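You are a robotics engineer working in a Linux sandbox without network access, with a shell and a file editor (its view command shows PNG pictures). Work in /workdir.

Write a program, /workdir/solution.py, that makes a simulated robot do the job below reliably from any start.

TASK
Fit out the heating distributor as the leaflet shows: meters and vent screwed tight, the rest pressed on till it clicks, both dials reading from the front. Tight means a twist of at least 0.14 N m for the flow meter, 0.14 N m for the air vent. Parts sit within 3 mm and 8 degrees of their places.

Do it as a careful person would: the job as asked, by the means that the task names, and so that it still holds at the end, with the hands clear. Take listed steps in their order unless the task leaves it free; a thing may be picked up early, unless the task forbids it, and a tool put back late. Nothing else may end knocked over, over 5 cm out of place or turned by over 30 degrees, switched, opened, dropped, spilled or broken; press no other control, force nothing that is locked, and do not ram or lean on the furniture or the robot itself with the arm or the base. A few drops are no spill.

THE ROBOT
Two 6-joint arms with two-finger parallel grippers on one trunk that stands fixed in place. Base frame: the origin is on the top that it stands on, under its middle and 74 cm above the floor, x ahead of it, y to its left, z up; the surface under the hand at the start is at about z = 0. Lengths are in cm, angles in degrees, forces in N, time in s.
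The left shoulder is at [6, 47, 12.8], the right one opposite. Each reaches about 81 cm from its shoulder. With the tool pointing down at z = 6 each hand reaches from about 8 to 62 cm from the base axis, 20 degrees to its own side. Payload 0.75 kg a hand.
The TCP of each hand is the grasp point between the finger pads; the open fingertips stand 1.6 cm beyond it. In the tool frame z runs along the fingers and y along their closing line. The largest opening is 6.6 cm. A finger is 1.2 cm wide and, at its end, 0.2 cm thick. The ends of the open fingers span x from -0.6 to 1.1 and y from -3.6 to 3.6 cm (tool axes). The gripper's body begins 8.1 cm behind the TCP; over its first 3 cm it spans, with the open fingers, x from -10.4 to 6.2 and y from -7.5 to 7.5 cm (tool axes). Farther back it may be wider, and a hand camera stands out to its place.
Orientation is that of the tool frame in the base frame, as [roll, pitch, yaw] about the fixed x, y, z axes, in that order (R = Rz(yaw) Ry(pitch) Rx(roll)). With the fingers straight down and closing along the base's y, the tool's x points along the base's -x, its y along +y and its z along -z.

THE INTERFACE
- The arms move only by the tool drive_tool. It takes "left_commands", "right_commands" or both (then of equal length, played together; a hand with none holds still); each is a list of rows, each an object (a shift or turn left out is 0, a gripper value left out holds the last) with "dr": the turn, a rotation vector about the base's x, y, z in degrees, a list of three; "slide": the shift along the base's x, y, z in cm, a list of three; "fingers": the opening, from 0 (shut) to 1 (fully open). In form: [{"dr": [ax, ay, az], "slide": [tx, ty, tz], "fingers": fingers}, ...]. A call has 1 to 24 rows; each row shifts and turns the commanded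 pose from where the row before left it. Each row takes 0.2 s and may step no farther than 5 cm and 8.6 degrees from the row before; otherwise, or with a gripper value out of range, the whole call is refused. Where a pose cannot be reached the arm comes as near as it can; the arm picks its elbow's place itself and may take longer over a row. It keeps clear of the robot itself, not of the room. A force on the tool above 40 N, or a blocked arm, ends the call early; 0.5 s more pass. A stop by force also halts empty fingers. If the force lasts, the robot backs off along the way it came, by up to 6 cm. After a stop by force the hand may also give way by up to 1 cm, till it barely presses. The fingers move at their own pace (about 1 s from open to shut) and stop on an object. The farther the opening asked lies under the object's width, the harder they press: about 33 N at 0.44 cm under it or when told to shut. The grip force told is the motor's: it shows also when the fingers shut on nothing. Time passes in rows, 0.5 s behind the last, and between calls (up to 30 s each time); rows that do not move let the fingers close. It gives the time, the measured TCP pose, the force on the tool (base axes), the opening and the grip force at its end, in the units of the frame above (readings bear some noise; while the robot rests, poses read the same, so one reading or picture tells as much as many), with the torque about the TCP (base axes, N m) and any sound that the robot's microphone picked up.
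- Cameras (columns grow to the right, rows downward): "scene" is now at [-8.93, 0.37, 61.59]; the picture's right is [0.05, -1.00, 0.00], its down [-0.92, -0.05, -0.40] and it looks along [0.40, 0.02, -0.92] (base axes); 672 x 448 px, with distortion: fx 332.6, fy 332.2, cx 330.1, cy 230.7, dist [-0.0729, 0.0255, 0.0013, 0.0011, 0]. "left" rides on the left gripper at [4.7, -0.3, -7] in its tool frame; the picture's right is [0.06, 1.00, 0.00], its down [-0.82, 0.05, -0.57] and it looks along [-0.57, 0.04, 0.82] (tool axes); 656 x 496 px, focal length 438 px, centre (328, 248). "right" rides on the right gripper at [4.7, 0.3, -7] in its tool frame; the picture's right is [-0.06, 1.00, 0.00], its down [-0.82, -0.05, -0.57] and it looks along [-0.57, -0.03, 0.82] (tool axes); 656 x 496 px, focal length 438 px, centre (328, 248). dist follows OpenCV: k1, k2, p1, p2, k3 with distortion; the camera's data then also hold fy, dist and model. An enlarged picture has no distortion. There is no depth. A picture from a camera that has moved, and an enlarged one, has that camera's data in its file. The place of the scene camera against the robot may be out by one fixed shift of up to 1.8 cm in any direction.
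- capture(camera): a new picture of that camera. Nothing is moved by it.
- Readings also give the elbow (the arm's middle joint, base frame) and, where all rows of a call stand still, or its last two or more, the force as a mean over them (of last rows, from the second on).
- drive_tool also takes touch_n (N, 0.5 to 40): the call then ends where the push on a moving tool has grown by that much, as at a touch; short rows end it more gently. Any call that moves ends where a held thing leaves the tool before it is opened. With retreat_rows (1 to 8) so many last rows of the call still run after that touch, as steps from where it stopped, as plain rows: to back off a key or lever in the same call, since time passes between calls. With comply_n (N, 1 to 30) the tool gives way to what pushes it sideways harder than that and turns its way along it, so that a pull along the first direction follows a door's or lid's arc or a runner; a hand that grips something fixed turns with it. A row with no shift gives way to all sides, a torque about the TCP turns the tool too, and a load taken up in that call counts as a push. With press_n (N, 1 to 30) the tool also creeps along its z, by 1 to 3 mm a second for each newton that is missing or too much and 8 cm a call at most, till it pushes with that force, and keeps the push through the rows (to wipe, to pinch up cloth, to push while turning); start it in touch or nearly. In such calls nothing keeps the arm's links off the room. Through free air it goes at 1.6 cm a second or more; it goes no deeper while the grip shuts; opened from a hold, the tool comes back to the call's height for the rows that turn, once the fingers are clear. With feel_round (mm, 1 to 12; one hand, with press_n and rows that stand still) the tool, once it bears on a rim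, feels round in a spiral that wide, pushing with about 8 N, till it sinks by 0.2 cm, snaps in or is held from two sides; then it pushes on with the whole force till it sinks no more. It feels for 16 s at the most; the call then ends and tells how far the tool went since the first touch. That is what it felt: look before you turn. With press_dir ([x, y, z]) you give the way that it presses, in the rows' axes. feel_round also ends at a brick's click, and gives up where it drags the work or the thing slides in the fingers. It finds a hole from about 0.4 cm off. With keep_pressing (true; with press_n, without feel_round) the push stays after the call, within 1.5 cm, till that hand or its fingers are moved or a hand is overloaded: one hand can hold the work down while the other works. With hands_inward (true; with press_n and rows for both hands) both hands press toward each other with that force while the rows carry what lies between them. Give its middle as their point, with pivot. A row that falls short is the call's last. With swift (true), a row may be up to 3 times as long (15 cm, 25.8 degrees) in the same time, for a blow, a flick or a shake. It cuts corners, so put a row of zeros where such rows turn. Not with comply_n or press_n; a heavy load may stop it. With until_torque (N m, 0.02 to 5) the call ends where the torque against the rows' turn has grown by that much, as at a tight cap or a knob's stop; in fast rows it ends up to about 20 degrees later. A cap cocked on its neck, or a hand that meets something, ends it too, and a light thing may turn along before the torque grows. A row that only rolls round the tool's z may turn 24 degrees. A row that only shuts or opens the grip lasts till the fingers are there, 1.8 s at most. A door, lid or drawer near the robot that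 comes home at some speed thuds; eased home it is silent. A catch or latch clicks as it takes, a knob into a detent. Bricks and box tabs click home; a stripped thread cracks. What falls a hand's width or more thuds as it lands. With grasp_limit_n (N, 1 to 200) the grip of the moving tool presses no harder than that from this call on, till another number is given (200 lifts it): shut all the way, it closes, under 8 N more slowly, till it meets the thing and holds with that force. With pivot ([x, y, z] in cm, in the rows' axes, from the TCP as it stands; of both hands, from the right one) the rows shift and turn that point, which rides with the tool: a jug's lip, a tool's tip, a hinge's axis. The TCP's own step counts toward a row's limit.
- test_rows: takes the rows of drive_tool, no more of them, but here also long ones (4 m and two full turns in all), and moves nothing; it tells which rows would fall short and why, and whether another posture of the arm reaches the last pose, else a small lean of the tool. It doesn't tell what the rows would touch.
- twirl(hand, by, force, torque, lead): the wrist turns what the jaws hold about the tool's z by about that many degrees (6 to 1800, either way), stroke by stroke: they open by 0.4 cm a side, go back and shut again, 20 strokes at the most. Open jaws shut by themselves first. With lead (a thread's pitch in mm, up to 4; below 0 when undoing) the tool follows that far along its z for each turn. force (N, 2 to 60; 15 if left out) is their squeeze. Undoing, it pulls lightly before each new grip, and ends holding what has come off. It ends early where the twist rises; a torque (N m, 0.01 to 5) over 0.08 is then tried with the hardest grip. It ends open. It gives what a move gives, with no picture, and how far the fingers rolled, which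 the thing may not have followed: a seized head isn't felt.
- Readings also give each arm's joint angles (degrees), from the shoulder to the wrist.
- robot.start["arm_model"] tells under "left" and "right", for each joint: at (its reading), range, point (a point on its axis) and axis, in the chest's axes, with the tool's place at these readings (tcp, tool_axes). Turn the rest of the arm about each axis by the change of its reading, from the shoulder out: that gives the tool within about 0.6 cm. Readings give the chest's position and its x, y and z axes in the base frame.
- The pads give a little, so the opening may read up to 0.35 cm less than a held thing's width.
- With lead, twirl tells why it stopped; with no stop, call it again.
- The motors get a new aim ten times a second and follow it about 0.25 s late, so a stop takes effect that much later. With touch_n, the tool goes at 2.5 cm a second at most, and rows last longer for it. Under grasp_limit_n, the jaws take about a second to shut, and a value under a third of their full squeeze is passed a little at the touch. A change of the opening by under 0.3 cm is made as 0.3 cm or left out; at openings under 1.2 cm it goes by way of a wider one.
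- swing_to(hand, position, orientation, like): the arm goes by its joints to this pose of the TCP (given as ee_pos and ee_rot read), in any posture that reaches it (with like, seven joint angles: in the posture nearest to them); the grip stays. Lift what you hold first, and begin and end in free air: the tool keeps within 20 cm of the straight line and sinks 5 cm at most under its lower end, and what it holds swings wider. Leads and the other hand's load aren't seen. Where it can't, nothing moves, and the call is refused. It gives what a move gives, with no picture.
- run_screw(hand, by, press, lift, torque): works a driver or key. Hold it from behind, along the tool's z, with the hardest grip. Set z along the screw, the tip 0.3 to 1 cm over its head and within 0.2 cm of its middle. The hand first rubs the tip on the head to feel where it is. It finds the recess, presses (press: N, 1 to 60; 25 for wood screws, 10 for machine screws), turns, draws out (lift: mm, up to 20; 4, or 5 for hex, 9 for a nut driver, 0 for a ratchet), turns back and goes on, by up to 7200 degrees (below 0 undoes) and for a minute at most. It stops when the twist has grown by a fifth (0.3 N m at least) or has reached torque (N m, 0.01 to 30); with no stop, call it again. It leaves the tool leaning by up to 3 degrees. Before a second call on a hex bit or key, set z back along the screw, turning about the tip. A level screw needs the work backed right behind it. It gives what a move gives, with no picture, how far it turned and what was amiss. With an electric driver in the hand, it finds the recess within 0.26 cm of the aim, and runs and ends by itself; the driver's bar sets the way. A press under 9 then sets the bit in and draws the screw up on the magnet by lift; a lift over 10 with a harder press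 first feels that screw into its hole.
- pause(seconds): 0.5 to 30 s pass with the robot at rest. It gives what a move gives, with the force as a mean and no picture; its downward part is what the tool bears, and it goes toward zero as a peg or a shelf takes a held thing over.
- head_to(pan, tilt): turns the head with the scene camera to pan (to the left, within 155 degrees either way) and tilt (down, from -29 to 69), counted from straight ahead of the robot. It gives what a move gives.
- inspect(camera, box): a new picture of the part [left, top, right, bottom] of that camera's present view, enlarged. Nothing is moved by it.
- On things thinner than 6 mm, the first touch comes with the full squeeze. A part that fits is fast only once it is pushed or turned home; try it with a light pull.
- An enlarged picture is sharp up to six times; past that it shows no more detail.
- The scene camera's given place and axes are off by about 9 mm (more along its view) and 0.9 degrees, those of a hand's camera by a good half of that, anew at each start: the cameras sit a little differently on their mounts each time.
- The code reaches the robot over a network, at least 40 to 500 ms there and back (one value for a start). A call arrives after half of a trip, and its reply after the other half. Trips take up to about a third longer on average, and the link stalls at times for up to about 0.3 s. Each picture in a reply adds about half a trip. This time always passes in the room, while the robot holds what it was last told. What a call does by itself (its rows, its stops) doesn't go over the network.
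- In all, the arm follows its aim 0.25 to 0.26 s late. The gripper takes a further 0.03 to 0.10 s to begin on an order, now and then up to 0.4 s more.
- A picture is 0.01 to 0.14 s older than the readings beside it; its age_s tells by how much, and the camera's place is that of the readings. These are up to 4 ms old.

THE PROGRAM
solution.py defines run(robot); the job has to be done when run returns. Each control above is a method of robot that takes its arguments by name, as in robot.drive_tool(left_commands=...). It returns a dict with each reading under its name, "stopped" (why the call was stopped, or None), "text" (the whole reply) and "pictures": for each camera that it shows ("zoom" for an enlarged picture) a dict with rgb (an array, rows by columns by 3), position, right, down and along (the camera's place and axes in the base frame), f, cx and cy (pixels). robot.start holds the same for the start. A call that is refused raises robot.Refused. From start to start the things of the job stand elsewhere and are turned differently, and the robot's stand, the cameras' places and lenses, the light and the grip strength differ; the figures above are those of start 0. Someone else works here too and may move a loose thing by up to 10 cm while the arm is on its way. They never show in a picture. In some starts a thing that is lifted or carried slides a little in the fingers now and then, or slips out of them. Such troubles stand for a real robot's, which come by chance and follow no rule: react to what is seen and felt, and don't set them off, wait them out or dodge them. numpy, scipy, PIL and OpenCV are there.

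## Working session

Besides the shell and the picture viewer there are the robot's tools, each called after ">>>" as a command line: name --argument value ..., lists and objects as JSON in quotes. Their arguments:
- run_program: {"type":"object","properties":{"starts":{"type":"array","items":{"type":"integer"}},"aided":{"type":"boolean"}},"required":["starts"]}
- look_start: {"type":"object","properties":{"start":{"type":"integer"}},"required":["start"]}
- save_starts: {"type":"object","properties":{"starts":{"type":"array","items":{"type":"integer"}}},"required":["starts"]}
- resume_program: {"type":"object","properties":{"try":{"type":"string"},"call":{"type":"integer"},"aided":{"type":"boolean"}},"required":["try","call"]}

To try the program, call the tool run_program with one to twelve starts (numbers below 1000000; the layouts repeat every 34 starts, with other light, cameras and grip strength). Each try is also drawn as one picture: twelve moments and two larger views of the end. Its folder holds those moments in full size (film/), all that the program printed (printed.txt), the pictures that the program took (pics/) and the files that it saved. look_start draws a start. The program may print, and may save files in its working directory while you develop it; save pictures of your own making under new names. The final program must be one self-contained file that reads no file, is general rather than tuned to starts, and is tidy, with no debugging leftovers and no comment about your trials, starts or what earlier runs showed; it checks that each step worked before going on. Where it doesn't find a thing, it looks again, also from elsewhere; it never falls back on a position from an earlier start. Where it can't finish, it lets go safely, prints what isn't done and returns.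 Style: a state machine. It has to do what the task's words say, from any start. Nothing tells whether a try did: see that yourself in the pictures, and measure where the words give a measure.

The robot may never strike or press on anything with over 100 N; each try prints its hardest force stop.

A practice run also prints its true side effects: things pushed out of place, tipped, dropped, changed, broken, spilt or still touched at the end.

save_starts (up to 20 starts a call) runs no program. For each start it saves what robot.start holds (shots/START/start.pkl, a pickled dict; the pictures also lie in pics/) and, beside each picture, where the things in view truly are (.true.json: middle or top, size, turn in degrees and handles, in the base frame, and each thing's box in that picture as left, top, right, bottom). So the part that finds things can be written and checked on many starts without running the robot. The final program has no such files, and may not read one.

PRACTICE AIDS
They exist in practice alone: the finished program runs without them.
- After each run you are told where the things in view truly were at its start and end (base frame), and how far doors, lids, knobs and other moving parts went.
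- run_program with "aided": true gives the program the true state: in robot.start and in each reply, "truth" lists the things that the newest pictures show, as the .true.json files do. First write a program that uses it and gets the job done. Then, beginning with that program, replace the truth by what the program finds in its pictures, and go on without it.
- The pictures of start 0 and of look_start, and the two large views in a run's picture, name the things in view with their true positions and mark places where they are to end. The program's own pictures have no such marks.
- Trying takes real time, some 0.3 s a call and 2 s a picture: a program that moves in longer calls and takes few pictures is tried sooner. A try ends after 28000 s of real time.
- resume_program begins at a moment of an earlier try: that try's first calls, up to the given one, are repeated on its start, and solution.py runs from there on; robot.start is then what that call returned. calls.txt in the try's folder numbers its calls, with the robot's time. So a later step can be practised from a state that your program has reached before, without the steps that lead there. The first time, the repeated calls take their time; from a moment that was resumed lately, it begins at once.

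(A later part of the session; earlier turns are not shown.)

```bash
cd /workdir && ls && wc -l src/* dev/* && cat src/a_geometry.py src/b_models.py
```

```text
dev
mont.py
pics
runs
shots
solution.py
src
start0
   258 src/a_geometry.py
    45 src/b_models.py
   145 src/c_vision.py
   158 src/d_kinematics.py
    57 dev/base.py
    23 dev/cal.py
    28 dev/cal2.py
   101 dev/cals.pkl
   280 dev/calsets.pkl
    29 dev/collect1.py
    24 dev/collect2.py
    30 dev/collect3.py
    17 dev/collect4.py
   180 dev/distfit.pkl
   454 dev/fric.pkl
    46 dev/fric.py
    32 dev/lib.py
     0 dev/log.txt
    12 dev/t_cal.py
   116 dev/trk.py
  2035 total
import itertools
from collections import namedtuple
from dataclasses import dataclass, field

import cv2
import numpy as np
from scipy.spatial import ConvexHull
from scipy.spatial.transform import Rotation

cv2.setNumThreads(1)

# ------------------------------------------------------------------ geometry
# Lengths are in cm and angles in degrees. A pose is a 4 x 4 matrix; a twist is a shift
# and a turn (a rotation vector) about the pose's own origin.

X, Y, Z = np.eye(3)


def length(v):
    return np.linalg.norm(v, axis=-1)


def unit(v):
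    v = np.asarray(v, float)
    return v / np.maximum(length(v), 1e-12)[..., None]


def angle(a, b):
    return np.degrees(np.arccos(np.clip(np.sum(unit(a) * unit(b), -1), -1, 1)))


def bearing(v):
    return np.degrees(np.arctan2(v[..., 1], v[..., 0]))


def wrap(degrees):
    return (degrees + 180) % 360 - 180


def turn(vector):
    return cv2.Rodrigues(np.radians(np.asarray(vector, float)))[0]


def turn_of(matrix):
    return Rotation.from_matrix(matrix).as_rotvec(degrees=True)


def turn_between(a, b):
    """The shortest turn that takes direction a to direction b."""
    axis = np.cross(a, b)
    if length(axis) < 1e-9:
        axis = np.cross(a, X if abs(a[0]) < 0.9 else Y)
    return turn(unit(axis) * angle(a, b))


def about(axis, degrees):
    """Poses turned about axis 0, 1 or 2, for one angle or an array of them."""
    a = np.radians(degrees)
    i, j = (axis + 1) % 3, (axis + 2) % 3
    result = np.zeros(np.shape(a) + (4, 4))
    result[..., 3, 3] = result[..., axis, axis] = 1
    result[..., i, i] = result[..., j, j] = np.cos(a)
    result[..., j, i] = np.sin(a)
    result[..., i, j] = -result[..., j, i]
    return result


def pose(position=(0, 0, 0), axes=np.eye(3)):
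    result = np.eye(4)
    result[:3, :3], result[:3, 3] = axes, position
    return result


def along_axis(position, axis):
    return pose(position, turn_between(Z, unit(axis)))


def inverse(frame):
    return pose(-frame[:3, :3].T @ frame[:3, 3], frame[:3, :3].T)


def place(frame, points):
    return np.asarray(points, float) @ frame[:3, :3].T + frame[:3, 3]


def shifted(frame, shift):
    result = frame.copy()
    result[..., :3, 3] += shift
    return result


def nudged(frame, twist):
    return pose(frame[:3, 3] + twist[:3], turn(twist[3:]) @ frame[:3, :3])


def twist_to(frame, goal):
    return np.r_[goal[:3, 3] - frame[:3, 3], turn_of(goal[:3, :3] @ frame[:3, :3].T)]


def certainty(spread, axes=np.eye(3)):
    """The information matrix of a twist with these standard deviations along the axes."""
    both = np.kron(np.eye(2), axes)
    return both @ np.diag(1 / np.square(spread)) @ both.T


def line(a, b, spacing):
    return np.linspace(a, b, max(2, int(np.ceil(length(np.subtract(a, b)) / spacing)) + 1))


# -------------------------------------------------------------------- solids

class Lathe:
    """A solid of turned pieces, each (origin, axis, profile).

    A profile lists (radius, height, paint) corners; the paint is that of the band to the
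    next corner. Pieces that are only round by approximation come under `rough`: they
    hide and block, but give no edges.
    """

    def __init__(self, pieces, rough=(), spacing=0.2):
        bands, paints, points, tangents, limbs = [], [], [], [], []
        for index, (origin, axis, profile) in enumerate([*pieces, *rough]):
            frame, sharp = along_axis(origin, axis), index < len(pieces)
            for (r0, h0, paint), (r1, h1, _) in zip(profile, profile[1:]):
                bands.append([*origin, *frame[:3, 2], r0, h0, r1, h1 + 1e-3 * (h0 == h1)])
                paints.append(paint)
                limbs.append(round(abs(h1 - h0) / spacing) * sharp)
            for radius, height in dict.fromkeys(c[:2] for c in profile if c[0] > 0 and sharp):
                spokes = about(2, np.linspace(0, 360, 6 + int(6 * radius / spacing), endpoint=False))
                points.append(place(frame, spokes[:, :3, 0] * radius + Z * height))
                tangents.append(spokes[:, :3, 1] @ frame[:3, :3].T)
        self.bands, self.paints = np.array(bands), np.array(paints)
        self.rim_points, self.rim_tangents = np.vstack(points), np.vstack(tangents)
        self.limb_band = np.repeat(np.arange(len(bands)), limbs)
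        self.limb_share = np.concatenate([(np.arange(n) + 0.5) / max(n, 1) for n in limbs])
        self.walls = self.bands[np.abs(self.bands[:, 9] - self.bands[:, 7]) > 0.01]
        ends = np.vstack([self.bands[:, :3] + self.bands[:, 3:6] * self.bands[:, [k]] for k in (7, 9)])
        self.middle = (ends.min(0) + ends.max(0)) / 2
        self.size = np.hypot(length(ends - self.middle), np.r_[self.bands[:, 6], self.bands[:, 8]]).max()

    def edges(self, eye):
        """Points and directions of the rims and of the outlines as seen from the eye."""
        band = self.bands[self.limb_band]
        origin, axis, (r0, h0, r1, h1) = band[:, :3], band[:, 3:6], band[:, 6:].T
        height = np.sum((eye - origin) * axis, 1)
        out = eye - origin - height[:, None] * axis
        slope, rise = (r1 - r0) / (h1 - h0), self.limb_share * (h1 - h0)
        cos = (r0 + slope * (height - h0)) / np.maximum(length(out), 1e-6)
        sin, keep = np.sqrt(1 - np.minimum(cos ** 2, 1)), np.abs(cos) < 0.99
        points, tangents = [self.rim_points], [self.rim_tangents]
        for side in (1, -1):
            spoke = cos[:, None] * unit(out) + side * sin[:, None] * np.cross(axis, unit(out))
            centre = origin + axis * (h0 + rise)[:, None]
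            points.append((centre + spoke * (r0 + slope * rise)[:, None])[keep])
            tangents.append(unit(axis + spoke * slope[:, None])[keep])
        return np.vstack(points), np.vstack(tangents)

    def meet(self, eye, rays):
        """How far each unit ray from the eye goes till it meets each band."""
        origin, axis, (r0, h0, r1, h1) = self.bands[:, :3], self.bands[:, 3:6], self.bands[:, 6:].T
        offset, slope = eye - origin, (r1 - r0) / (h1 - h0)
        height = np.sum(offset * axis, 1)
        radius = r0 + slope * (height - h0)
        climb = rays @ axis.T
        a = 1 - climb ** 2 * (1 + slope ** 2)
        b = rays @ offset.T - climb * (height + slope * radius)
        square = b * b - a * (np.sum(offset ** 2, 1) - height ** 2 - radius ** 2)
        ray, band = np.nonzero((square > 0) & (a != 0))
        a, b, root = a[ray, band], b[ray, band], np.sqrt(square[ray, band])
        found = np.full(len(ray), np.inf)
        for t in ((-b - root) / a, (-b + root) / a):
            share = (height[band] + t * climb[ray, band] - h0[band]) / (h1 - h0)[band]
            found = np.where((share >= 0) & (share <= 1) & (t > 0) & (t < found), t, found)
        result = np.full(climb.shape, np.inf)
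        result[ray, band] = found
        return result

    def depth(self, eye, rays):
        return self.meet(eye, rays).min(1)

    def distance(self, points):
        """How far points are from the solid, with its holes counted as filled."""
        origin, axis, (r0, h0, r1, h1) = self.walls[:, :3], self.walls[:, 3:6], self.walls[:, 6:].T
        height = points @ axis.T - np.sum(origin * axis, 1)
        square = np.sum(points ** 2, 1)[:, None] - 2 * points @ origin.T + np.sum(origin ** 2, 1)
        out = np.sqrt(np.maximum(square - height ** 2, 0)) - np.maximum(r0, r1)
        over = np.abs(height - (h0 + h1) / 2) - np.abs(h1 - h0) / 2
        outside = np.hypot(np.maximum(out, 0), np.maximum(over, 0))
        return (outside + np.minimum(np.maximum(out, over), 0)).min(1)


class Block:
    """A convex solid, given by its corners."""

    def __init__(self, corners):
        self.corners = np.array(corners, float)
        self.planes = np.unique(ConvexHull(self.corners).equations.round(6), axis=0)
        self.middle = (self.corners.min(0) + self.corners.max(0)) / 2
        self.size = length(self.corners - self.middle).max()

    def depth(self, eye, rays):
        closing = rays @ self.planes[:, :3].T
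        t = -(self.planes[:, :3] @ eye + self.planes[:, 3]) / np.where(closing == 0, 1e-12, closing)
        enter, leave = np.where(closing < 0, t, 0).max(1), np.where(closing >= 0, t, np.inf).min(1)
        return np.where(enter < leave, enter, np.inf)

    def distance(self, points):
        return (points @ self.planes[:, :3].T + self.planes[:, 3]).max(1)


def box(xs, ys, zs):
    return Block(list(itertools.product(xs, ys, zs)))


class Wire:
    """Straight edges, each given by its two ends."""

    def __init__(self, segments, spacing):
        runs = [line(a, b, spacing) for a, b in segments]
        self.points = np.vstack(runs)
        self.tangents = np.vstack([np.tile(unit(run[-1] - run[0]), (len(run), 1)) for run in runs])

    def edges(self, eye):
        return self.points, self.tangents

    def depth(self, eye, rays):
        return np.full(len(rays), np.inf)


Body = namedtuple("Body", "solid pose")


def first_hit(bodies, eye, rays):
    """How far each unit ray from the eye goes till it meets one of the bodies."""
    nearest = np.full(len(rays), np.inf)
    for solid, frame in bodies:
        middle = place(frame, solid.middle) - eye
        near = np.flatnonzero(middle @ middle - np.maximum(rays @ middle, 0) ** 2 < solid.size ** 2)
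        if len(near):
            depth = solid.depth(place(inverse(frame), eye), rays[near] @ frame[:3, :3])
            nearest[near] = np.minimum(nearest[near], depth)
    return nearest


def gaps(bodies, points, limit=2.5):
    """Each point's distance from the nearest body, up to a limit."""
    flat = points.reshape(-1, 3)
    result = np.full(len(flat), limit)
    low, high = flat.min(0), flat.max(0)
    for solid, frame in bodies:
        middle, reach = place(frame, solid.middle), solid.size + limit
        if length(middle - np.clip(middle, low, high)) < reach:
            near = np.flatnonzero(np.sum((flat - middle) ** 2, 1) < reach ** 2)
            if len(near):
                result[near] = np.minimum(result[near], solid.distance(place(inverse(frame), flat[near])))
    return result.reshape(points.shape[:-1])


# -------------------------------------------------------------------- models

FULL_OPENING, FINGERTIP, PAD_MIDDLE = 6.6, 1.6, 0.35
FINGER_CORNERS = np.array([(-0.05, 0, 1.6), (0.8, 0, 1.6), (-0.05, 0.15, 1.6), (0.8, 0.15, 1.6),
                           (-2.4, 0.45, -4.7), (-2.4, 0.9, -4.7), (1.9, 0.45, -4.7), (1.9, 3.6, -4.7)])
KNUCKLE_CORNERS = np.array([(2.15, 0.4, -4.1), (2.15, 3.5, -4.1), (2.75, 0.45, -4.6), (2.75, 4.0, -4.6),
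                            (2.75, 0.45, -8.1), (2.75, 4.2, -8.1), (1.2, 0.45, -8.1), (1.2, 4.2, -8.1),
                            (1.2, 0.4, -4.1), (1.2, 3.5, -4.1)])
FINGER_BLOCKS = {side: [Block(corners * [1, side, 1]) for corners in (FINGER_CORNERS, KNUCKLE_CORNERS)]
                 for side in (1, -1)}
OPEN_FINGER_EDGES = Wire([(np.multiply(a, [1, side, 1]), np.multiply(b, [1, side, 1])) for side in (1, -1) for a, b in [
    ((0.75, 3.3, 1.6), (0.0, 3.3, 1.6)),
    ((-0.1, 3.31, 1.45), (-1.78, 3.74, -3.0)),
    ((0.82, 3.45, 1.5), (1.56, 5.82, -3.0))]], 0.06)


def finger_bodies(tool, opening):
    return [Body(block, tool @ pose(Y * side * opening / 2)) for side in (1, -1) for block in FINGER_BLOCKS[side]]


# The distributor's frame: x along the bars away from the dials, y toward the red bar, z from the table.
BAR_Y, BAR_Z, PORT_TOP, VALVE_SHOULDER, SOCKET_TOP = 3.6, 5.8, 9.0, 8.05, 9.8
CIRCUIT_X, VENT_X, SOCKET_X = (-7.1, -1.6, 3.9, 9.4), 14.8, -12.8


def distributor_solid(p=dict(bz=5.8,br=1.7,bend=16.33,hexx=-14.48,b0=-11.48,b1=-10.8,c1=-9.79,c2=12.1,cw=0.68,cr=1.87,sr=1.1,sc=0.58,sh=0.4,sd=0.18,
        pr=1.6,pz=9.0,pc=0.85,ph=0.66,pd=0.2,vr=1.5,vz=8.05,tr=1.0,tz=9.2,tc=0.15,td=0.15,by=3.6,sx=-12.8,vx=14.8)):
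    pieces, rough = [], []
    bz=p['bz']
    for y in (p['by'], -p['by']):
        bar = (0, y, bz)
        pieces.append((bar, X, [(p['br'], x, "") for x in (p['hexx'], p['b0'], p['b1'], p['bend'])] + [(0, p['bend'], "")]))
        for x in (p['c1'], p['c2']):
            pieces.append((bar, X, [(0, x - p['cw'], ""), (p['cr'], x - p['cw'], ""), (p['cr'], x + p['cw'], ""), (0, x + p['cw'], "")]))
        pieces.append(((p['sx'], y, 0), Z, [(p['sr'], bz, ""), (p['sr'], SOCKET_TOP, ""), (p['sc'], SOCKET_TOP, ""), (p['sh'], 9.8-p['sd'], ""), (0, 9.8-p['sd'], "")]))
        rough.append((bar, X, [(0, -16.4, ""), (2.1, -16.4, ""), (2.1, -14.55, ""), (0, -14.55, "")]))
    for x in (*CIRCUIT_X, p['vx']):
        pieces.append(((x, p['by'], 0), Z, [(p['pr'], bz, ""), (p['pr'], p['pz'], ""), (p['pc'], p['pz'], ""), (p['ph'], p['pz']-p['pd'], ""), (0, p['pz']-p['pd'], "")]))
    for x in CIRCUIT_X:
        pieces.append(((x, -p['by'], 0), Z, [(p['vr'], bz, ""), (p['vr'], p['vz'], ""), (p['tr'], p['vz'], ""), (p['tr'], p['tz']-p['td'], ""), (p['tr']-p['tc'], p['tz'], ""), (0, p['tz'], "")]))
    return Lathe(pieces, rough, spacing=0.25)


DISTRIBUTOR = distributor_solid()
```

```bash
cd /workdir && cat src/c_vision.py src/d_kinematics.py
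```

```text
# -------------------------------------------------------------- edge fitting

Fit = namedtuple("Fit", "pose support count information")


class View:
    """A picture, the true pose of its camera, and the bodies of the robot that block it."""

    def __init__(self, picture, camera, blockers=()):
        self.rgb, self.camera, self.blockers = picture["rgb"], camera, list(blockers)
        self.focal = picture["f"]
        self.centre = np.array([picture["cx"], picture["cy"]], float) - 0.5
        if np.any(picture.get("dist", 0)):
            ideal = np.array([[self.focal, 0, self.centre[0]], [0, self.focal, self.centre[1]], [0, 0, 1]])
            lens = ideal.copy()
            lens[1, 1] = picture.get("fy", self.focal)
            self.rgb = cv2.undistort(self.rgb, lens, np.array(picture["dist"], float), None, ideal)
        self.size = np.array(self.rgb.shape[1::-1])
        self.tone = cv2.GaussianBlur(np.log(self.rgb.astype(np.float32) + 25), (0, 0), 0.7)

    @property
    def eye(self):
        return self.camera[:3, 3]

    def pixels(self, points):
        local = place(inverse(self.camera), points)
        return local[..., :2] / np.maximum(local[..., 2:], 1e-3) * self.focal + self.centre

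    def rays(self, pixels):
        flat = (np.asarray(pixels, float) - self.centre) / self.focal
        return unit(np.concatenate([flat, np.ones_like(flat[..., :1])], -1)) @ self.camera[:3, :3].T

    def at_height(self, pixels, height):
        rays = self.rays(pixels)
        return self.eye + rays * ((height - self.eye[2]) / np.minimum(rays[..., 2], -1e-3))[..., None]

    def scale(self, point):
        """Pixels per cm at a point."""
        return self.focal / max((point - self.eye) @ self.camera[:3, 2], 1.0)

    def shows(self, points, others=(), border=4):
        pixels, span = self.pixels(points), length(points - self.eye)
        seen = np.all((pixels > border) & (pixels < self.size - 1 - border), 1)
        rays = unit(points[seen] - self.eye)
        seen[seen] = first_hit([*self.blockers, *others], self.eye, rays) > span[seen] - 0.25
        return seen

    def open_edges(self, solid, frame, others):
        """The edge samples of a solid that nothing hides, in the solid's own frame."""
        eye = place(inverse(frame), self.eye)
        points, tangents = solid.edges(eye)
        seen = self.shows(place(frame, points), others)
        points, tangents = points[seen], tangents[seen]
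        seen = solid.depth(eye, unit(points - eye)) > length(points - eye) - 0.25
        return points[seen], tangents[seen]

    def outline(self, frame, points, tangents):
        """Pixels and normals of edge samples, and how a twist moves them along the normals."""
        world = place(frame, points)
        pixels = self.pixels(world)
        run = unit(self.pixels(place(frame, points + 1e-3 * tangents)) - pixels)
        normals = np.c_[-run[:, 1], run[:, 0]]
        depth = (world - self.eye) @ self.camera[:3, 2]
        slope = np.c_[normals * self.focal, -np.sum(normals * (pixels - self.centre), 1)]
        slope = slope @ self.camera[:3, :3].T / depth[:, None]
        return pixels, normals, np.c_[slope, np.radians(np.cross(world - frame[:3, 3], slope))]

    def steps_across(self, pixels, normals, reach):
        """Offsets and weights of the colour steps along each normal."""
        offsets = np.arange(-reach - 2, reach + 3)
        side, strip = np.c_[normals[:, 1], -normals[:, 0]], 0
        for k in (-1.5, 0, 1.5):
            grid = (pixels + k * side)[:, None] + offsets[None, :, None] * normals[:, None]
            strip = strip + cv2.remap(self.tone, grid.astype(np.float32), None, cv2.INTER_LINEAR,
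                                      borderMode=cv2.BORDER_REPLICATE)
        step = length(strip[:, 2:] - strip[:, :-2]) / 6
        a, b, c = step[:, :-2], step[:, 1:-1], step[:, 2:]
        peak = (b >= a) & (b > c)
        fine = np.where(peak, 0.5 * (a - c) / np.minimum(a - 2 * b + c, -1e-9), 0)
        return offsets[2:-2] + fine, np.where(peak, b ** 2 / (b ** 2 + 0.05 ** 2), 0)

    def refine(self, solid, expected, prior, others=(), start=None, widths=(3, 2, 1.4, 1, 1)):
        """Draws the solid's edges onto the picture's, held to the expected pose by the prior."""
        frame = expected if start is None else start
        for stage, width in enumerate(widths):
            if stage in (0, len(widths) - 2):
                points, tangents = self.open_edges(solid, frame, others)
                if len(points) < 15:
                    return Fit(frame, 0.0, 0, np.zeros((6, 6)))
            pixels, normals, motion = self.outline(frame, points, tangents)
            offsets, weights = self.steps_across(pixels, normals, int(2.5 * width + 2))
            astray, twist = twist_to(expected, frame), np.zeros(6)
            for _ in range(5):
                pull = weights * np.exp(-0.5 * ((offsets - (motion @ twist)[:, None]) / width) ** 2)
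                total = pull.sum(1)
                weighted = motion.T * (total / (total + 0.3) / (6 * width ** 2))
                information = weighted @ motion
                aims = np.sum(pull * offsets, 1) / (total + 1e-9)
                twist = np.linalg.solve(information + prior, weighted @ aims - prior @ astray)
            frame = nudged(frame, twist)
        return Fit(frame, np.minimum(total, 1).mean(), len(points), information)

    def guesses(self, solid, frame, others, reach, spins=(0,), zooms=(1,)):
        """Poses near this one whose edges best match the picture's edge directions."""
        points, tangents = self.open_edges(solid, frame, others)
        if len(points) < 15:
            return []
        small = cv2.pyrDown(self.tone)
        gx, gy = cv2.Sobel(small, -1, 1, 0) / 8, cv2.Sobel(small, -1, 0, 1) / 8
        grain = np.dstack([np.sum(gx * gx - gy * gy, 2), np.sum(2 * gx * gy, 2)])
        grain = cv2.GaussianBlur(grain / (length(grain)[..., None] + 0.06 ** 2), (0, 0), 1.0)
        reach, rim = int(reach / 2) + 1, 30
        grain = np.pad(grain.astype(np.float32), [(reach + rim,) * 2] * 2 + [(0, 0)])
        middle = place(frame, points).mean(0)
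        ray, found = middle - self.eye, []
        for spin, zoom in itertools.product(spins, zooms):
            trial = pose(self.eye + ray * zoom, turn(unit(ray) * spin)) @ shifted(frame, -middle)
            pixels, normals, _ = self.outline(trial, points, tangents)
            cells = np.clip(np.round(pixels / 2).astype(int) + rim, 0, self.size // 2 + 2 * rim - 1)
            low, high = cells.min(0), cells.max(0) + 1
            stamp = np.zeros((*(high - low)[::-1], 2), np.float32)
            np.add.at(stamp, tuple((cells - low).T[::-1]),
                      np.c_[normals[:, 0] ** 2 - normals[:, 1] ** 2, 2 * normals[:, 0] * normals[:, 1]])
            window = grain[low[1]:high[1] + 2 * reach, low[0]:high[0] + 2 * reach]
            _, best, _, where = cv2.minMaxLoc(cv2.matchTemplate(window, stamp, cv2.TM_CCORR))
            aim = self.rays(self.pixels(middle) + 2.0 * (np.array(where) - reach))
            found.append((best, pose(self.eye, turn_between(unit(ray), aim)) @ shifted(trial, -self.eye)))
        return [guess for _, guess in sorted(found, key=lambda pair: -pair[0])[:3]]

    def locate(self, solid, expected, prior, others=()):
        """Fits a solid, searching as widely as the prior leaves open."""
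        points, tangents = self.open_edges(solid, expected, others)
        if len(points) < 15:
            return Fit(expected, 0.0, 0, np.zeros((6, 6)))
        motion, spread = self.outline(expected, points, tangents)[2], np.linalg.inv(prior)
        reach = 3 * np.sqrt(np.percentile(np.sum(motion @ spread * motion, 1), 80))
        starts = [expected] if reach < 40 else []
        if reach > 6:
            wide = reach > 40
            starts += self.guesses(solid, expected, others, min(reach, 120),
                                   (-6, -4, -2, 0, 2, 4, 6) if wide else (0,), (0.96, 1, 1.04) if wide else (1,))
        fits = [self.refine(solid, expected, prior, others, start) for start in starts]
        return max(fits, key=lambda fit: fit.support * min(1, fit.count / len(points)))


# ---------------------------------------------------------------- kinematics
# Joints: waist, shoulder, elbow, forearm roll, wrist pitch, wrist roll.

HANDS = ("left", "right")
SHOULDER = {"left": np.array([6, 47, 12.8]), "right": np.array([6, -47, 12.8])}
UPPER_ARM, FOREARM, HAND_LENGTH, UPPER_ARM_BEND = 30.585, 30.0, 19.97, 11.227
JOINT_LOW = np.array([-170, -98, 22, -165, 8, -168])
JOINT_HIGH = np.array([170, 66, 172, 165, 121, 168])
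POINTING_DOWN = about(1, 180)


def links(hand, joints):
    """The poses of elbow, wrist and tool, for one set of joint angles or many."""
    q = np.moveaxis(np.asarray(joints, float), -1, 0)
    elbow = pose(SHOULDER[hand]) @ about(2, q[0]) @ about(1, q[1] + UPPER_ARM_BEND) @ pose(Z * UPPER_ARM)
    wrist = elbow @ about(1, q[2] - 90 - UPPER_ARM_BEND) @ pose(X * FOREARM) @ about(0, q[3])
    return elbow, wrist, wrist @ about(1, q[4] + 90) @ about(2, q[5]) @ pose(Z * HAND_LENGTH)


def tool_at(hand, joints):
    return links(hand, joints)[2]


def joints_for(hand, tool):
    """The elbow-up joint angles for tool poses; out of reach, the elbow comes out straight."""
    wrist = tool[..., :3, 3] - HAND_LENGTH * tool[..., :3, 2] - SHOULDER[hand]
    span = length(wrist)
    rise = np.arccos(np.clip((UPPER_ARM ** 2 + span ** 2 - FOREARM ** 2) / (2 * UPPER_ARM * span), -1, 1))
    fold = np.arccos(np.clip((span ** 2 - UPPER_ARM ** 2 - FOREARM ** 2) / (2 * UPPER_ARM * FOREARM), -1, 1))
    waist = bearing(wrist)
    shoulder = angle(wrist, Z) - np.degrees(rise) - UPPER_ARM_BEND
    elbow = np.degrees(fold) + UPPER_ARM_BEND
    rest = np.swapaxes(about(2, waist) @ about(1, shoulder + elbow), -1, -2) @ tool
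    roll = np.degrees(np.arctan2(rest[..., 1, 2], rest[..., 0, 2]))
    pitch = np.degrees(np.arccos(np.clip(rest[..., 2, 2], -1, 1)))
    spin = np.degrees(np.arctan2(rest[..., 2, 1], -rest[..., 2, 0]))
    return np.stack([waist, shoulder, elbow, roll, pitch, spin], -1)


def joint_margin(joints):
    return np.minimum(joints - JOINT_LOW, JOINT_HIGH - joints).min(-1)


def jacobian(hand, joints):
    """The tool's twist per degree of each joint."""
    tools = tool_at(hand, joints + np.vstack([np.zeros(6), np.eye(6) * 0.01]))
    return np.array([twist_to(tools[0], tool) for tool in tools[1:]]).T / 0.01


def read_pose(reply, hand):
    axes = Rotation.from_euler("xyz", reply[hand + "_ee_rot"], degrees=True).as_matrix()
    return pose(reply[hand + "_ee_pos"], axes)


def camera_pose(picture):
    u, _, vt = np.linalg.svd(np.array([picture["right"], picture["down"], picture["along"]]).T)
    return pose(picture["position"], u @ vt)


# --------------------------------------------------------------- calibration

class Calibration:
    """A Kalman filter over what is unknown at a start, fed by pictures of the distributor.

    Its state holds each arm's joint offsets and camera mount error, the scene camera's
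    error, and the distributor's x, y and yaw.
    """

    OFFSETS = {"left": slice(0, 6), "right": slice(6, 12)}
    MOUNT = {"left": slice(12, 18), "right": slice(18, 24), "scene": slice(24, 30)}
    SITE = slice(30, 33)
    READING_NOISE = np.diag(np.square([0.02, 0.02, 0.03, 0.07, 0.07, 0.07]))

    def __init__(self, start):
        joints, mount = [0.6, 0.6, 0.8, 2.0, 2.0, 2.5], [0.4] * 3 + [0.4] * 3
        self.state = np.zeros(33)
        self.spread = np.diag(np.square(joints * 2 + mount * 2 + [1.2] * 3 + [0.7] * 3 + [2.0] * 3))
        self.nominal = {hand: inverse(read_pose(start, hand)) @ camera_pose(start["pictures"][hand])
                        for hand in HANDS}

    def offsets(self, hand):
        return self.state[self.OFFSETS[hand]]

    def mount(self, hand, state=None):
        return nudged(self.nominal[hand], (self.state if state is None else state)[self.MOUNT[hand]])

    def camera(self, name, told, state=None):
        """A camera's true pose from its arm's read joints or, for the scene camera, its told pose."""
        state = self.state if state is None else state
        if name == "scene":
            return told @ nudged(np.eye(4), state[self.MOUNT[name]])
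        return tool_at(name, told + state[self.OFFSETS[name]]) @ self.mount(name, state)

    def distributor(self, state=None):
        x, y, yaw = (self.state if state is None else state)[self.SITE]
        return pose((x, y, 0)) @ about(2, yaw)

    def set_distributor(self, frame, doubt):
        self.state[self.SITE] = *frame[:2, 3], bearing(frame[:3, 0])
        self.spread[self.SITE] = self.spread[:, self.SITE] = 0
        self.loosen(doubt)

    def loosen(self, doubt):
        """Allows for the distributor having shifted by about this much."""
        self.spread[self.SITE, self.SITE] += np.diag(np.square([doubt, doubt, 3 * doubt]))

    def slopes(self, predict, state):
        base = predict(state)
        turns = np.array([predict(state + step) for step in np.eye(len(state)) * 1e-4])
        spin = Rotation.from_matrix(turns[:, :3, :3] @ base[:3, :3].T).as_rotvec(degrees=True)
        return base, np.c_[turns[:, :3, 3] - base[:3, 3], spin].T / 1e-4

    def observe(self, view, solid, predict, noise, others=(), least=0.5):
        """Fits a solid whose apparent pose depends on the state, and learns from the fit."""
        expected, slopes = self.slopes(predict, self.state)
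        fit = view.locate(solid, expected, np.linalg.inv(slopes @ self.spread @ slopes.T + noise), others)
        if fit.support < least or fit.count < 120:
            return None
        noise = noise + np.linalg.inv(fit.information + 1e-3 * np.eye(6))
        state = self.state
        for _ in range(3):
            surprise = twist_to(expected, fit.pose) + slopes @ (state - self.state)
            weight = np.linalg.inv(slopes @ self.spread @ slopes.T + noise)
            gain = self.spread @ slopes.T @ weight
            state, shrink = self.state + gain @ surprise, gain @ slopes
            if np.abs(gain @ surprise).max() < 0.2:
                break
            expected, slopes = self.slopes(predict, state)
        if surprise @ weight @ surprise > 40:
            return None
        self.state, self.spread = state, self.spread - shrink @ self.spread
        self.spread = (self.spread + self.spread.T) / 2
        return fit

    def see_distributor(self, view, name, told, others=()):
        """Learns from the distributor in a view and moves the view's camera to match it."""
        camera, site = view.camera, self.distributor()
        near = view.at_height(view.centre, PORT_TOP) - site[:3, 3]
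        lever = np.eye(6)
        lever[:3, 3:] = np.radians(np.cross(np.eye(3), near))
        fit = self.observe(view, DISTRIBUTOR,
                           lambda state: camera @ inverse(self.camera(name, told, state)) @ self.distributor(state),
                           lever @ self.READING_NOISE @ lever.T, others)
        if fit:
            move = self.distributor() @ inverse(fit.pose)
            view.camera = move @ camera
            if name != "scene":
                view.blockers = [Body(solid, move @ frame) for solid, frame in view.blockers]
        return fit

    def see_fingers(self, picture, hand):
        """Learns the camera's place on the hand from the edges of the open fingers."""
        view = View(picture, self.mount(hand))
        noise = np.diag(np.square([0.02, 0.02, 0.03, 0.2, 0.2, 0.2]))
        return self.observe(view, OPEN_FINGER_EDGES, lambda state: view.camera @ inverse(self.mount(hand, state)),
                            noise, least=0.4)
```

```bash
cd /workdir && cat dev/lib.py dev/base.py dev/t_cal.py mont.py; cat dev/collect4.py
```

```text
import sys,glob,pickle,time,json
sys.path.insert(0,'/workdir')
for _f in sorted(glob.glob('/workdir/src/*.py')): exec(compile(open(_f).read(),_f,'exec'))
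from mont import mont
np.set_printoptions(precision=2,suppress=True,linewidth=170)
def draw(v,solid,T,others=(),img=None,scale=1,col=(0,255,0)):
    P,_=v.open_edges(solid,T,others); uv=v.pixels(place(T,P))
    if img is None: img=cv2.resize(v.rgb,None,fx=scale,fy=scale,interpolation=cv2.INTER_CUBIC)
    for u in (uv+0.5)*scale-0.5: cv2.circle(img,(int(u[0]*16),int(u[1]*16)),12,col,-1,cv2.LINE_AA,4)
    return img
def oldview(cal,pic):
    if pic['cam']=='scene': told=camera_pose(pic); return View(pic,cal.camera('scene',told)),told
    h=pic['hand']; q=joints_for(h,pose(pic['tp'],pic['tR']))
    return View(pic,cal.camera(h,q),finger_bodies(tool_at(h,q+cal.offsets(h)),pic['w'])),q
def bundle(make,p,free,items,widths,reg=1.0):
    """items: [view,pose,prior,expected,others]"""
    for sg in widths:
        S=make(p); Ss=[make({**p,k:p[k]+1e-7}) for k in free]
        A=np.eye(len(free))*reg; b=np.zeros(len(free)); scs=[]
        for it in items:
            v,T,prior,T0,oth=it; f=v.refine(S,T0,prior,oth,T,(sg,sg)); T=it[1]=f.pose; scs.append(f.support)
            if f.count<20: continue
            eye=place(inverse(T),v.eye); P,D=S.edges(eye); ok=v.shows(place(T,P),oth)&(S.depth(eye,unit(P-eye))>length(P-eye)-0.25)
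            uv,nn,J=v.outline(T,P[ok],D[ok]); off,w=v.steps_across(uv,nn,int(2.5*sg+2))
            e=w*np.exp(-0.5*(off/sg)**2); tot=e.sum(1); tgt=(e*off).sum(1)/(tot+1e-9); W=tot/(tot+0.3)/6/sg**2; K=[]
            for s2 in Ss:
                P2=s2.edges(eye)[0]
                K.append(((v.pixels(place(T,P2[ok]))-uv)*nn).sum(1)/1e-7 if len(P2)==len(P) else np.zeros(ok.sum()))
            K=np.clip(np.array(K).T,-500,500); H=(J.T*W)@J+prior; C=(K.T*W)@J
            A+=(K.T*W)@K-C@np.linalg.solve(H,C.T); b+=(K.T*W)@tgt-C@np.linalg.solve(H,(J.T*W)@tgt-prior@twist_to(T0,T))
        for k,x in zip(free,np.linalg.solve(A,b)): p[k]+=1.2*x
    return np.mean(scs)
import numpy as np, json, pickle, time
from scipy.spatial.transform import Rotation as Ro
np.set_printoptions(precision=2,suppress=True,linewidth=160)
LOG=open('log.txt','w')
def log(*a): print(*a,file=LOG,flush=True)
def rot(v): return Ro.from_rotvec(np.asarray(v,float),degrees=True).as_matrix()
def rotvec(R): return Ro.from_matrix(R).as_rotvec(degrees=True)
def rx(a): return rot([a,0,0])
def ry(a): return rot([0,a,0])
def rz(a): return rot([0,0,a])
DOWN=np.diag([-1.,1,-1])
SH={'left':np.array([6,47,12.8]),'right':np.array([6,-47,12.8])}
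L1,L2,L3,OFF=30.585,30.0,19.97,11.227
TOOL=np.array([[0,0,1.],[0,1,0],[-1,0,0]])
def fk(h,q):
    R=rz(q[0]); p=SH[h]+R@ry(q[1]+OFF)@[0,0,L1]
    R=R@ry(q[1]+q[2]-90); p=p+R@[L2,0,0]
    R=R@rx(q[3])@ry(q[4])@rx(q[5])
    return p+R@[L3,0,0],R@TOOL
def ik(h,p,R):
    w=p-L3*R[:,2]-SH[h]; d=np.linalg.norm(w)
    q0=np.degrees(np.arctan2(w[1],w[0]))
    c=(L1**2+d*d-L2**2)/(2*L1*d); e=(L1**2+L2**2-d*d)/(2*L1*L2)
    if abs(c)>1 or abs(e)>1: return None
    up=np.degrees(np.arctan2(np.hypot(w[0],w[1]),w[2])-np.arccos(c))
    q1=up-OFF; q2=180-np.degrees(np.arccos(e))+OFF
    M=(rz(q0)@ry(q1+q2-90)).T@R@TOOL.T
    q4=np.degrees(np.arccos(np.clip(M[0,0],-1,1)))
    return np.array([q0,q1,q2,np.degrees(np.arctan2(M[1,0],-M[2,0])),q4,np.degrees(np.arctan2(M[0,1],M[0,2]))])
def tool(yaw,lean=0): return rz(yaw)@ry(-lean)@DOWN
class Arm:
    def __init__(s,robot,h):
        s.robot=robot; s.h=h; s.take(robot.start); s.cp,s.cR=s.p.copy(),s.R.copy(); s.hist=[]
    def take(s,r):
        s.r=r; s.p=np.array(r[s.h+'_ee_pos'],float); s.R=Ro.from_euler('xyz',r[s.h+'_ee_rot'],degrees=True).as_matrix()
        s.F=np.array(r[s.h+'_force']); s.w=r[s.h+'_width']; s.q=r[s.h+'_joint angles']
    def rows(s,rows,**k):
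        for i in range(0,len(rows),24):
            r=s.robot.drive_tool(**{s.h+'_commands':rows[i:i+24]},**k); s.take(r)
            for w in rows[i:i+24]:
                s.cp=s.cp+w.get('slide',[0,0,0]); s.cR=rot(w.get('dr',[0,0,0]))@s.cR
            s.hist.append(dict(cp=s.cp.copy(),cR=s.cR.copy(),p=s.p,R=s.R,F=s.F,T=np.array(r[s.h+'_torque']),mF=r.get(s.h+'_mean force'),n=len(rows),q=s.q,t=r['time_s']))
            if r['stopped']:
                log('STOP',r['stopped']); s.cp,s.cR=s.p.copy(),s.R.copy(); break
        return r
    def go(s,p,R=None,fingers=None,step=4.0,**k):
        R=s.cR if R is None else R
        d=np.array(p,float)-s.cp; v=rotvec(R@s.cR.T)
        n=int(max(1,np.ceil(np.linalg.norm(d)/step),np.ceil(np.linalg.norm(v)/8.4)))
        row={'slide':(d/n).tolist(),'dr':(v/n).tolist()}
        if fingers is not None: row['fingers']=fingers
        return s.rows([row]*n,**k)
    def look(s,cam=None,box=None):
        cam=cam or s.h
        r=s.robot.capture(camera=cam) if box is None else s.robot.inspect(camera=cam,box=box)
        pic=dict(list(r['pictures'].values())[0]); pic.update(tp=s.p,tR=s.R,q=s.q,hand=s.h,cam=cam,w=s.w,cp=s.cp,cR=s.cR,truth=r.get('truth'))
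        return pic
from lib import *
out={}; ims=[]
for s in (0,2,3):
    d=pickle.load(open(f'/workdir/runs/007_start{s}/data.pkl','rb')); st=pickle.load(open(f'/workdir/shots/{s}/start.pkl','rb'))
    cal=Calibration(st); cal.set_distributor(pose([*d['D']['centre'][:2],0],turn(Z*d['D']['yaw'])),1.0); t=time.time(); sup=[]
    for i in [53]+[j for k in range(26) for j in (k,k+26)]:
        pic=d['pics'][i]; v,told=oldview(cal,pic); c0=v.camera
        f=cal.see_distributor(v,pic['cam'],told); sup.append(round(f.support,2) if f else None)
        if s==2 and i in (2,3,4,5,6,10,20,28,29,30,31,32,46): print(i,f and (f.count,twist_to(c0@pose(Z*11),v.camera@pose(Z*11))))
    print(s,time.time()-t,sum(x is None for x in sup),np.mean([x for x in sup if x]))
    print(cal.state[:30].reshape(5,6),cal.state[30:],d['D']['centre'],np.sqrt(np.diag(cal.spread))[[0,1,2,3,4,5,12,13,14,30,31]]); out[s]=(cal.state,cal.spread)
pickle.dump(out,open('/workdir/dev/cals.pkl','wb'))
import sys
from PIL import Image
def mont(fs,cols,out='/tmp/m.png',scale=1.0):
    ims=[Image.open(f).convert('RGB') if isinstance(f,str) else Image.fromarray(f) for f in fs]
    ims=[im.resize((int(im.width*scale),int(im.height*scale)),Image.LANCZOS) for im in ims]
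    w=max(i.width for i in ims);h=max(i.height for i in ims)
    W=Image.new('RGB',(w*cols,h*((len(ims)+cols-1)//cols)))
    for i,im in enumerate(ims): W.paste(im,((i%cols)*w,(i//cols)*h))
    W.save(out)
if __name__=='__main__':
    mont(sys.argv[3:],int(sys.argv[1]),scale=float(sys.argv[2]))
def run(robot):
    import os,platform
    log(os.cpu_count(),platform.node(),os.getcwd())
    pics=[]; robot.head_to(pan=0,tilt=58)
    l=Arm(robot,'left'); r=Arm(robot,'right')
    def zoom(X,hw):
        p=l.look('scene'); d=np.array(X)-p['position']; u=p['cx']+p['f']*(d@p['right'])/(d@p['along']); v=p['cy']+p['f']*(d@p['down'])/(d@p['along'])
        pics.append(l.look('scene',[int(u-hw),int(v-hw*2/3),int(u+hw),int(v+hw*2/3)]))
    zoom([30,6,6],105)
    l.go([28,20,26],tool(-45,30))
    R=tool(-90,90); R=rot([0,-25,0])@R
    p=np.array([20,-4,22.])
    l.go(p,R); l.rows([{}]*2); zoom(p-R[:,2]*10,150)
    R=R@rz(90); l.go(p,R); l.rows([{}]*2); zoom(p-R[:,2]*10,150)
    l.go(p,R,fingers=0); l.rows([{}]*6); zoom(p-R[:,2]*3,70)
    R=R@rz(-90); l.go(p,R,fingers=0.4); l.rows([{}]*6); zoom(p-R[:,2]*3,70)
    pickle.dump(pics,open('data.pkl','wb'))
```

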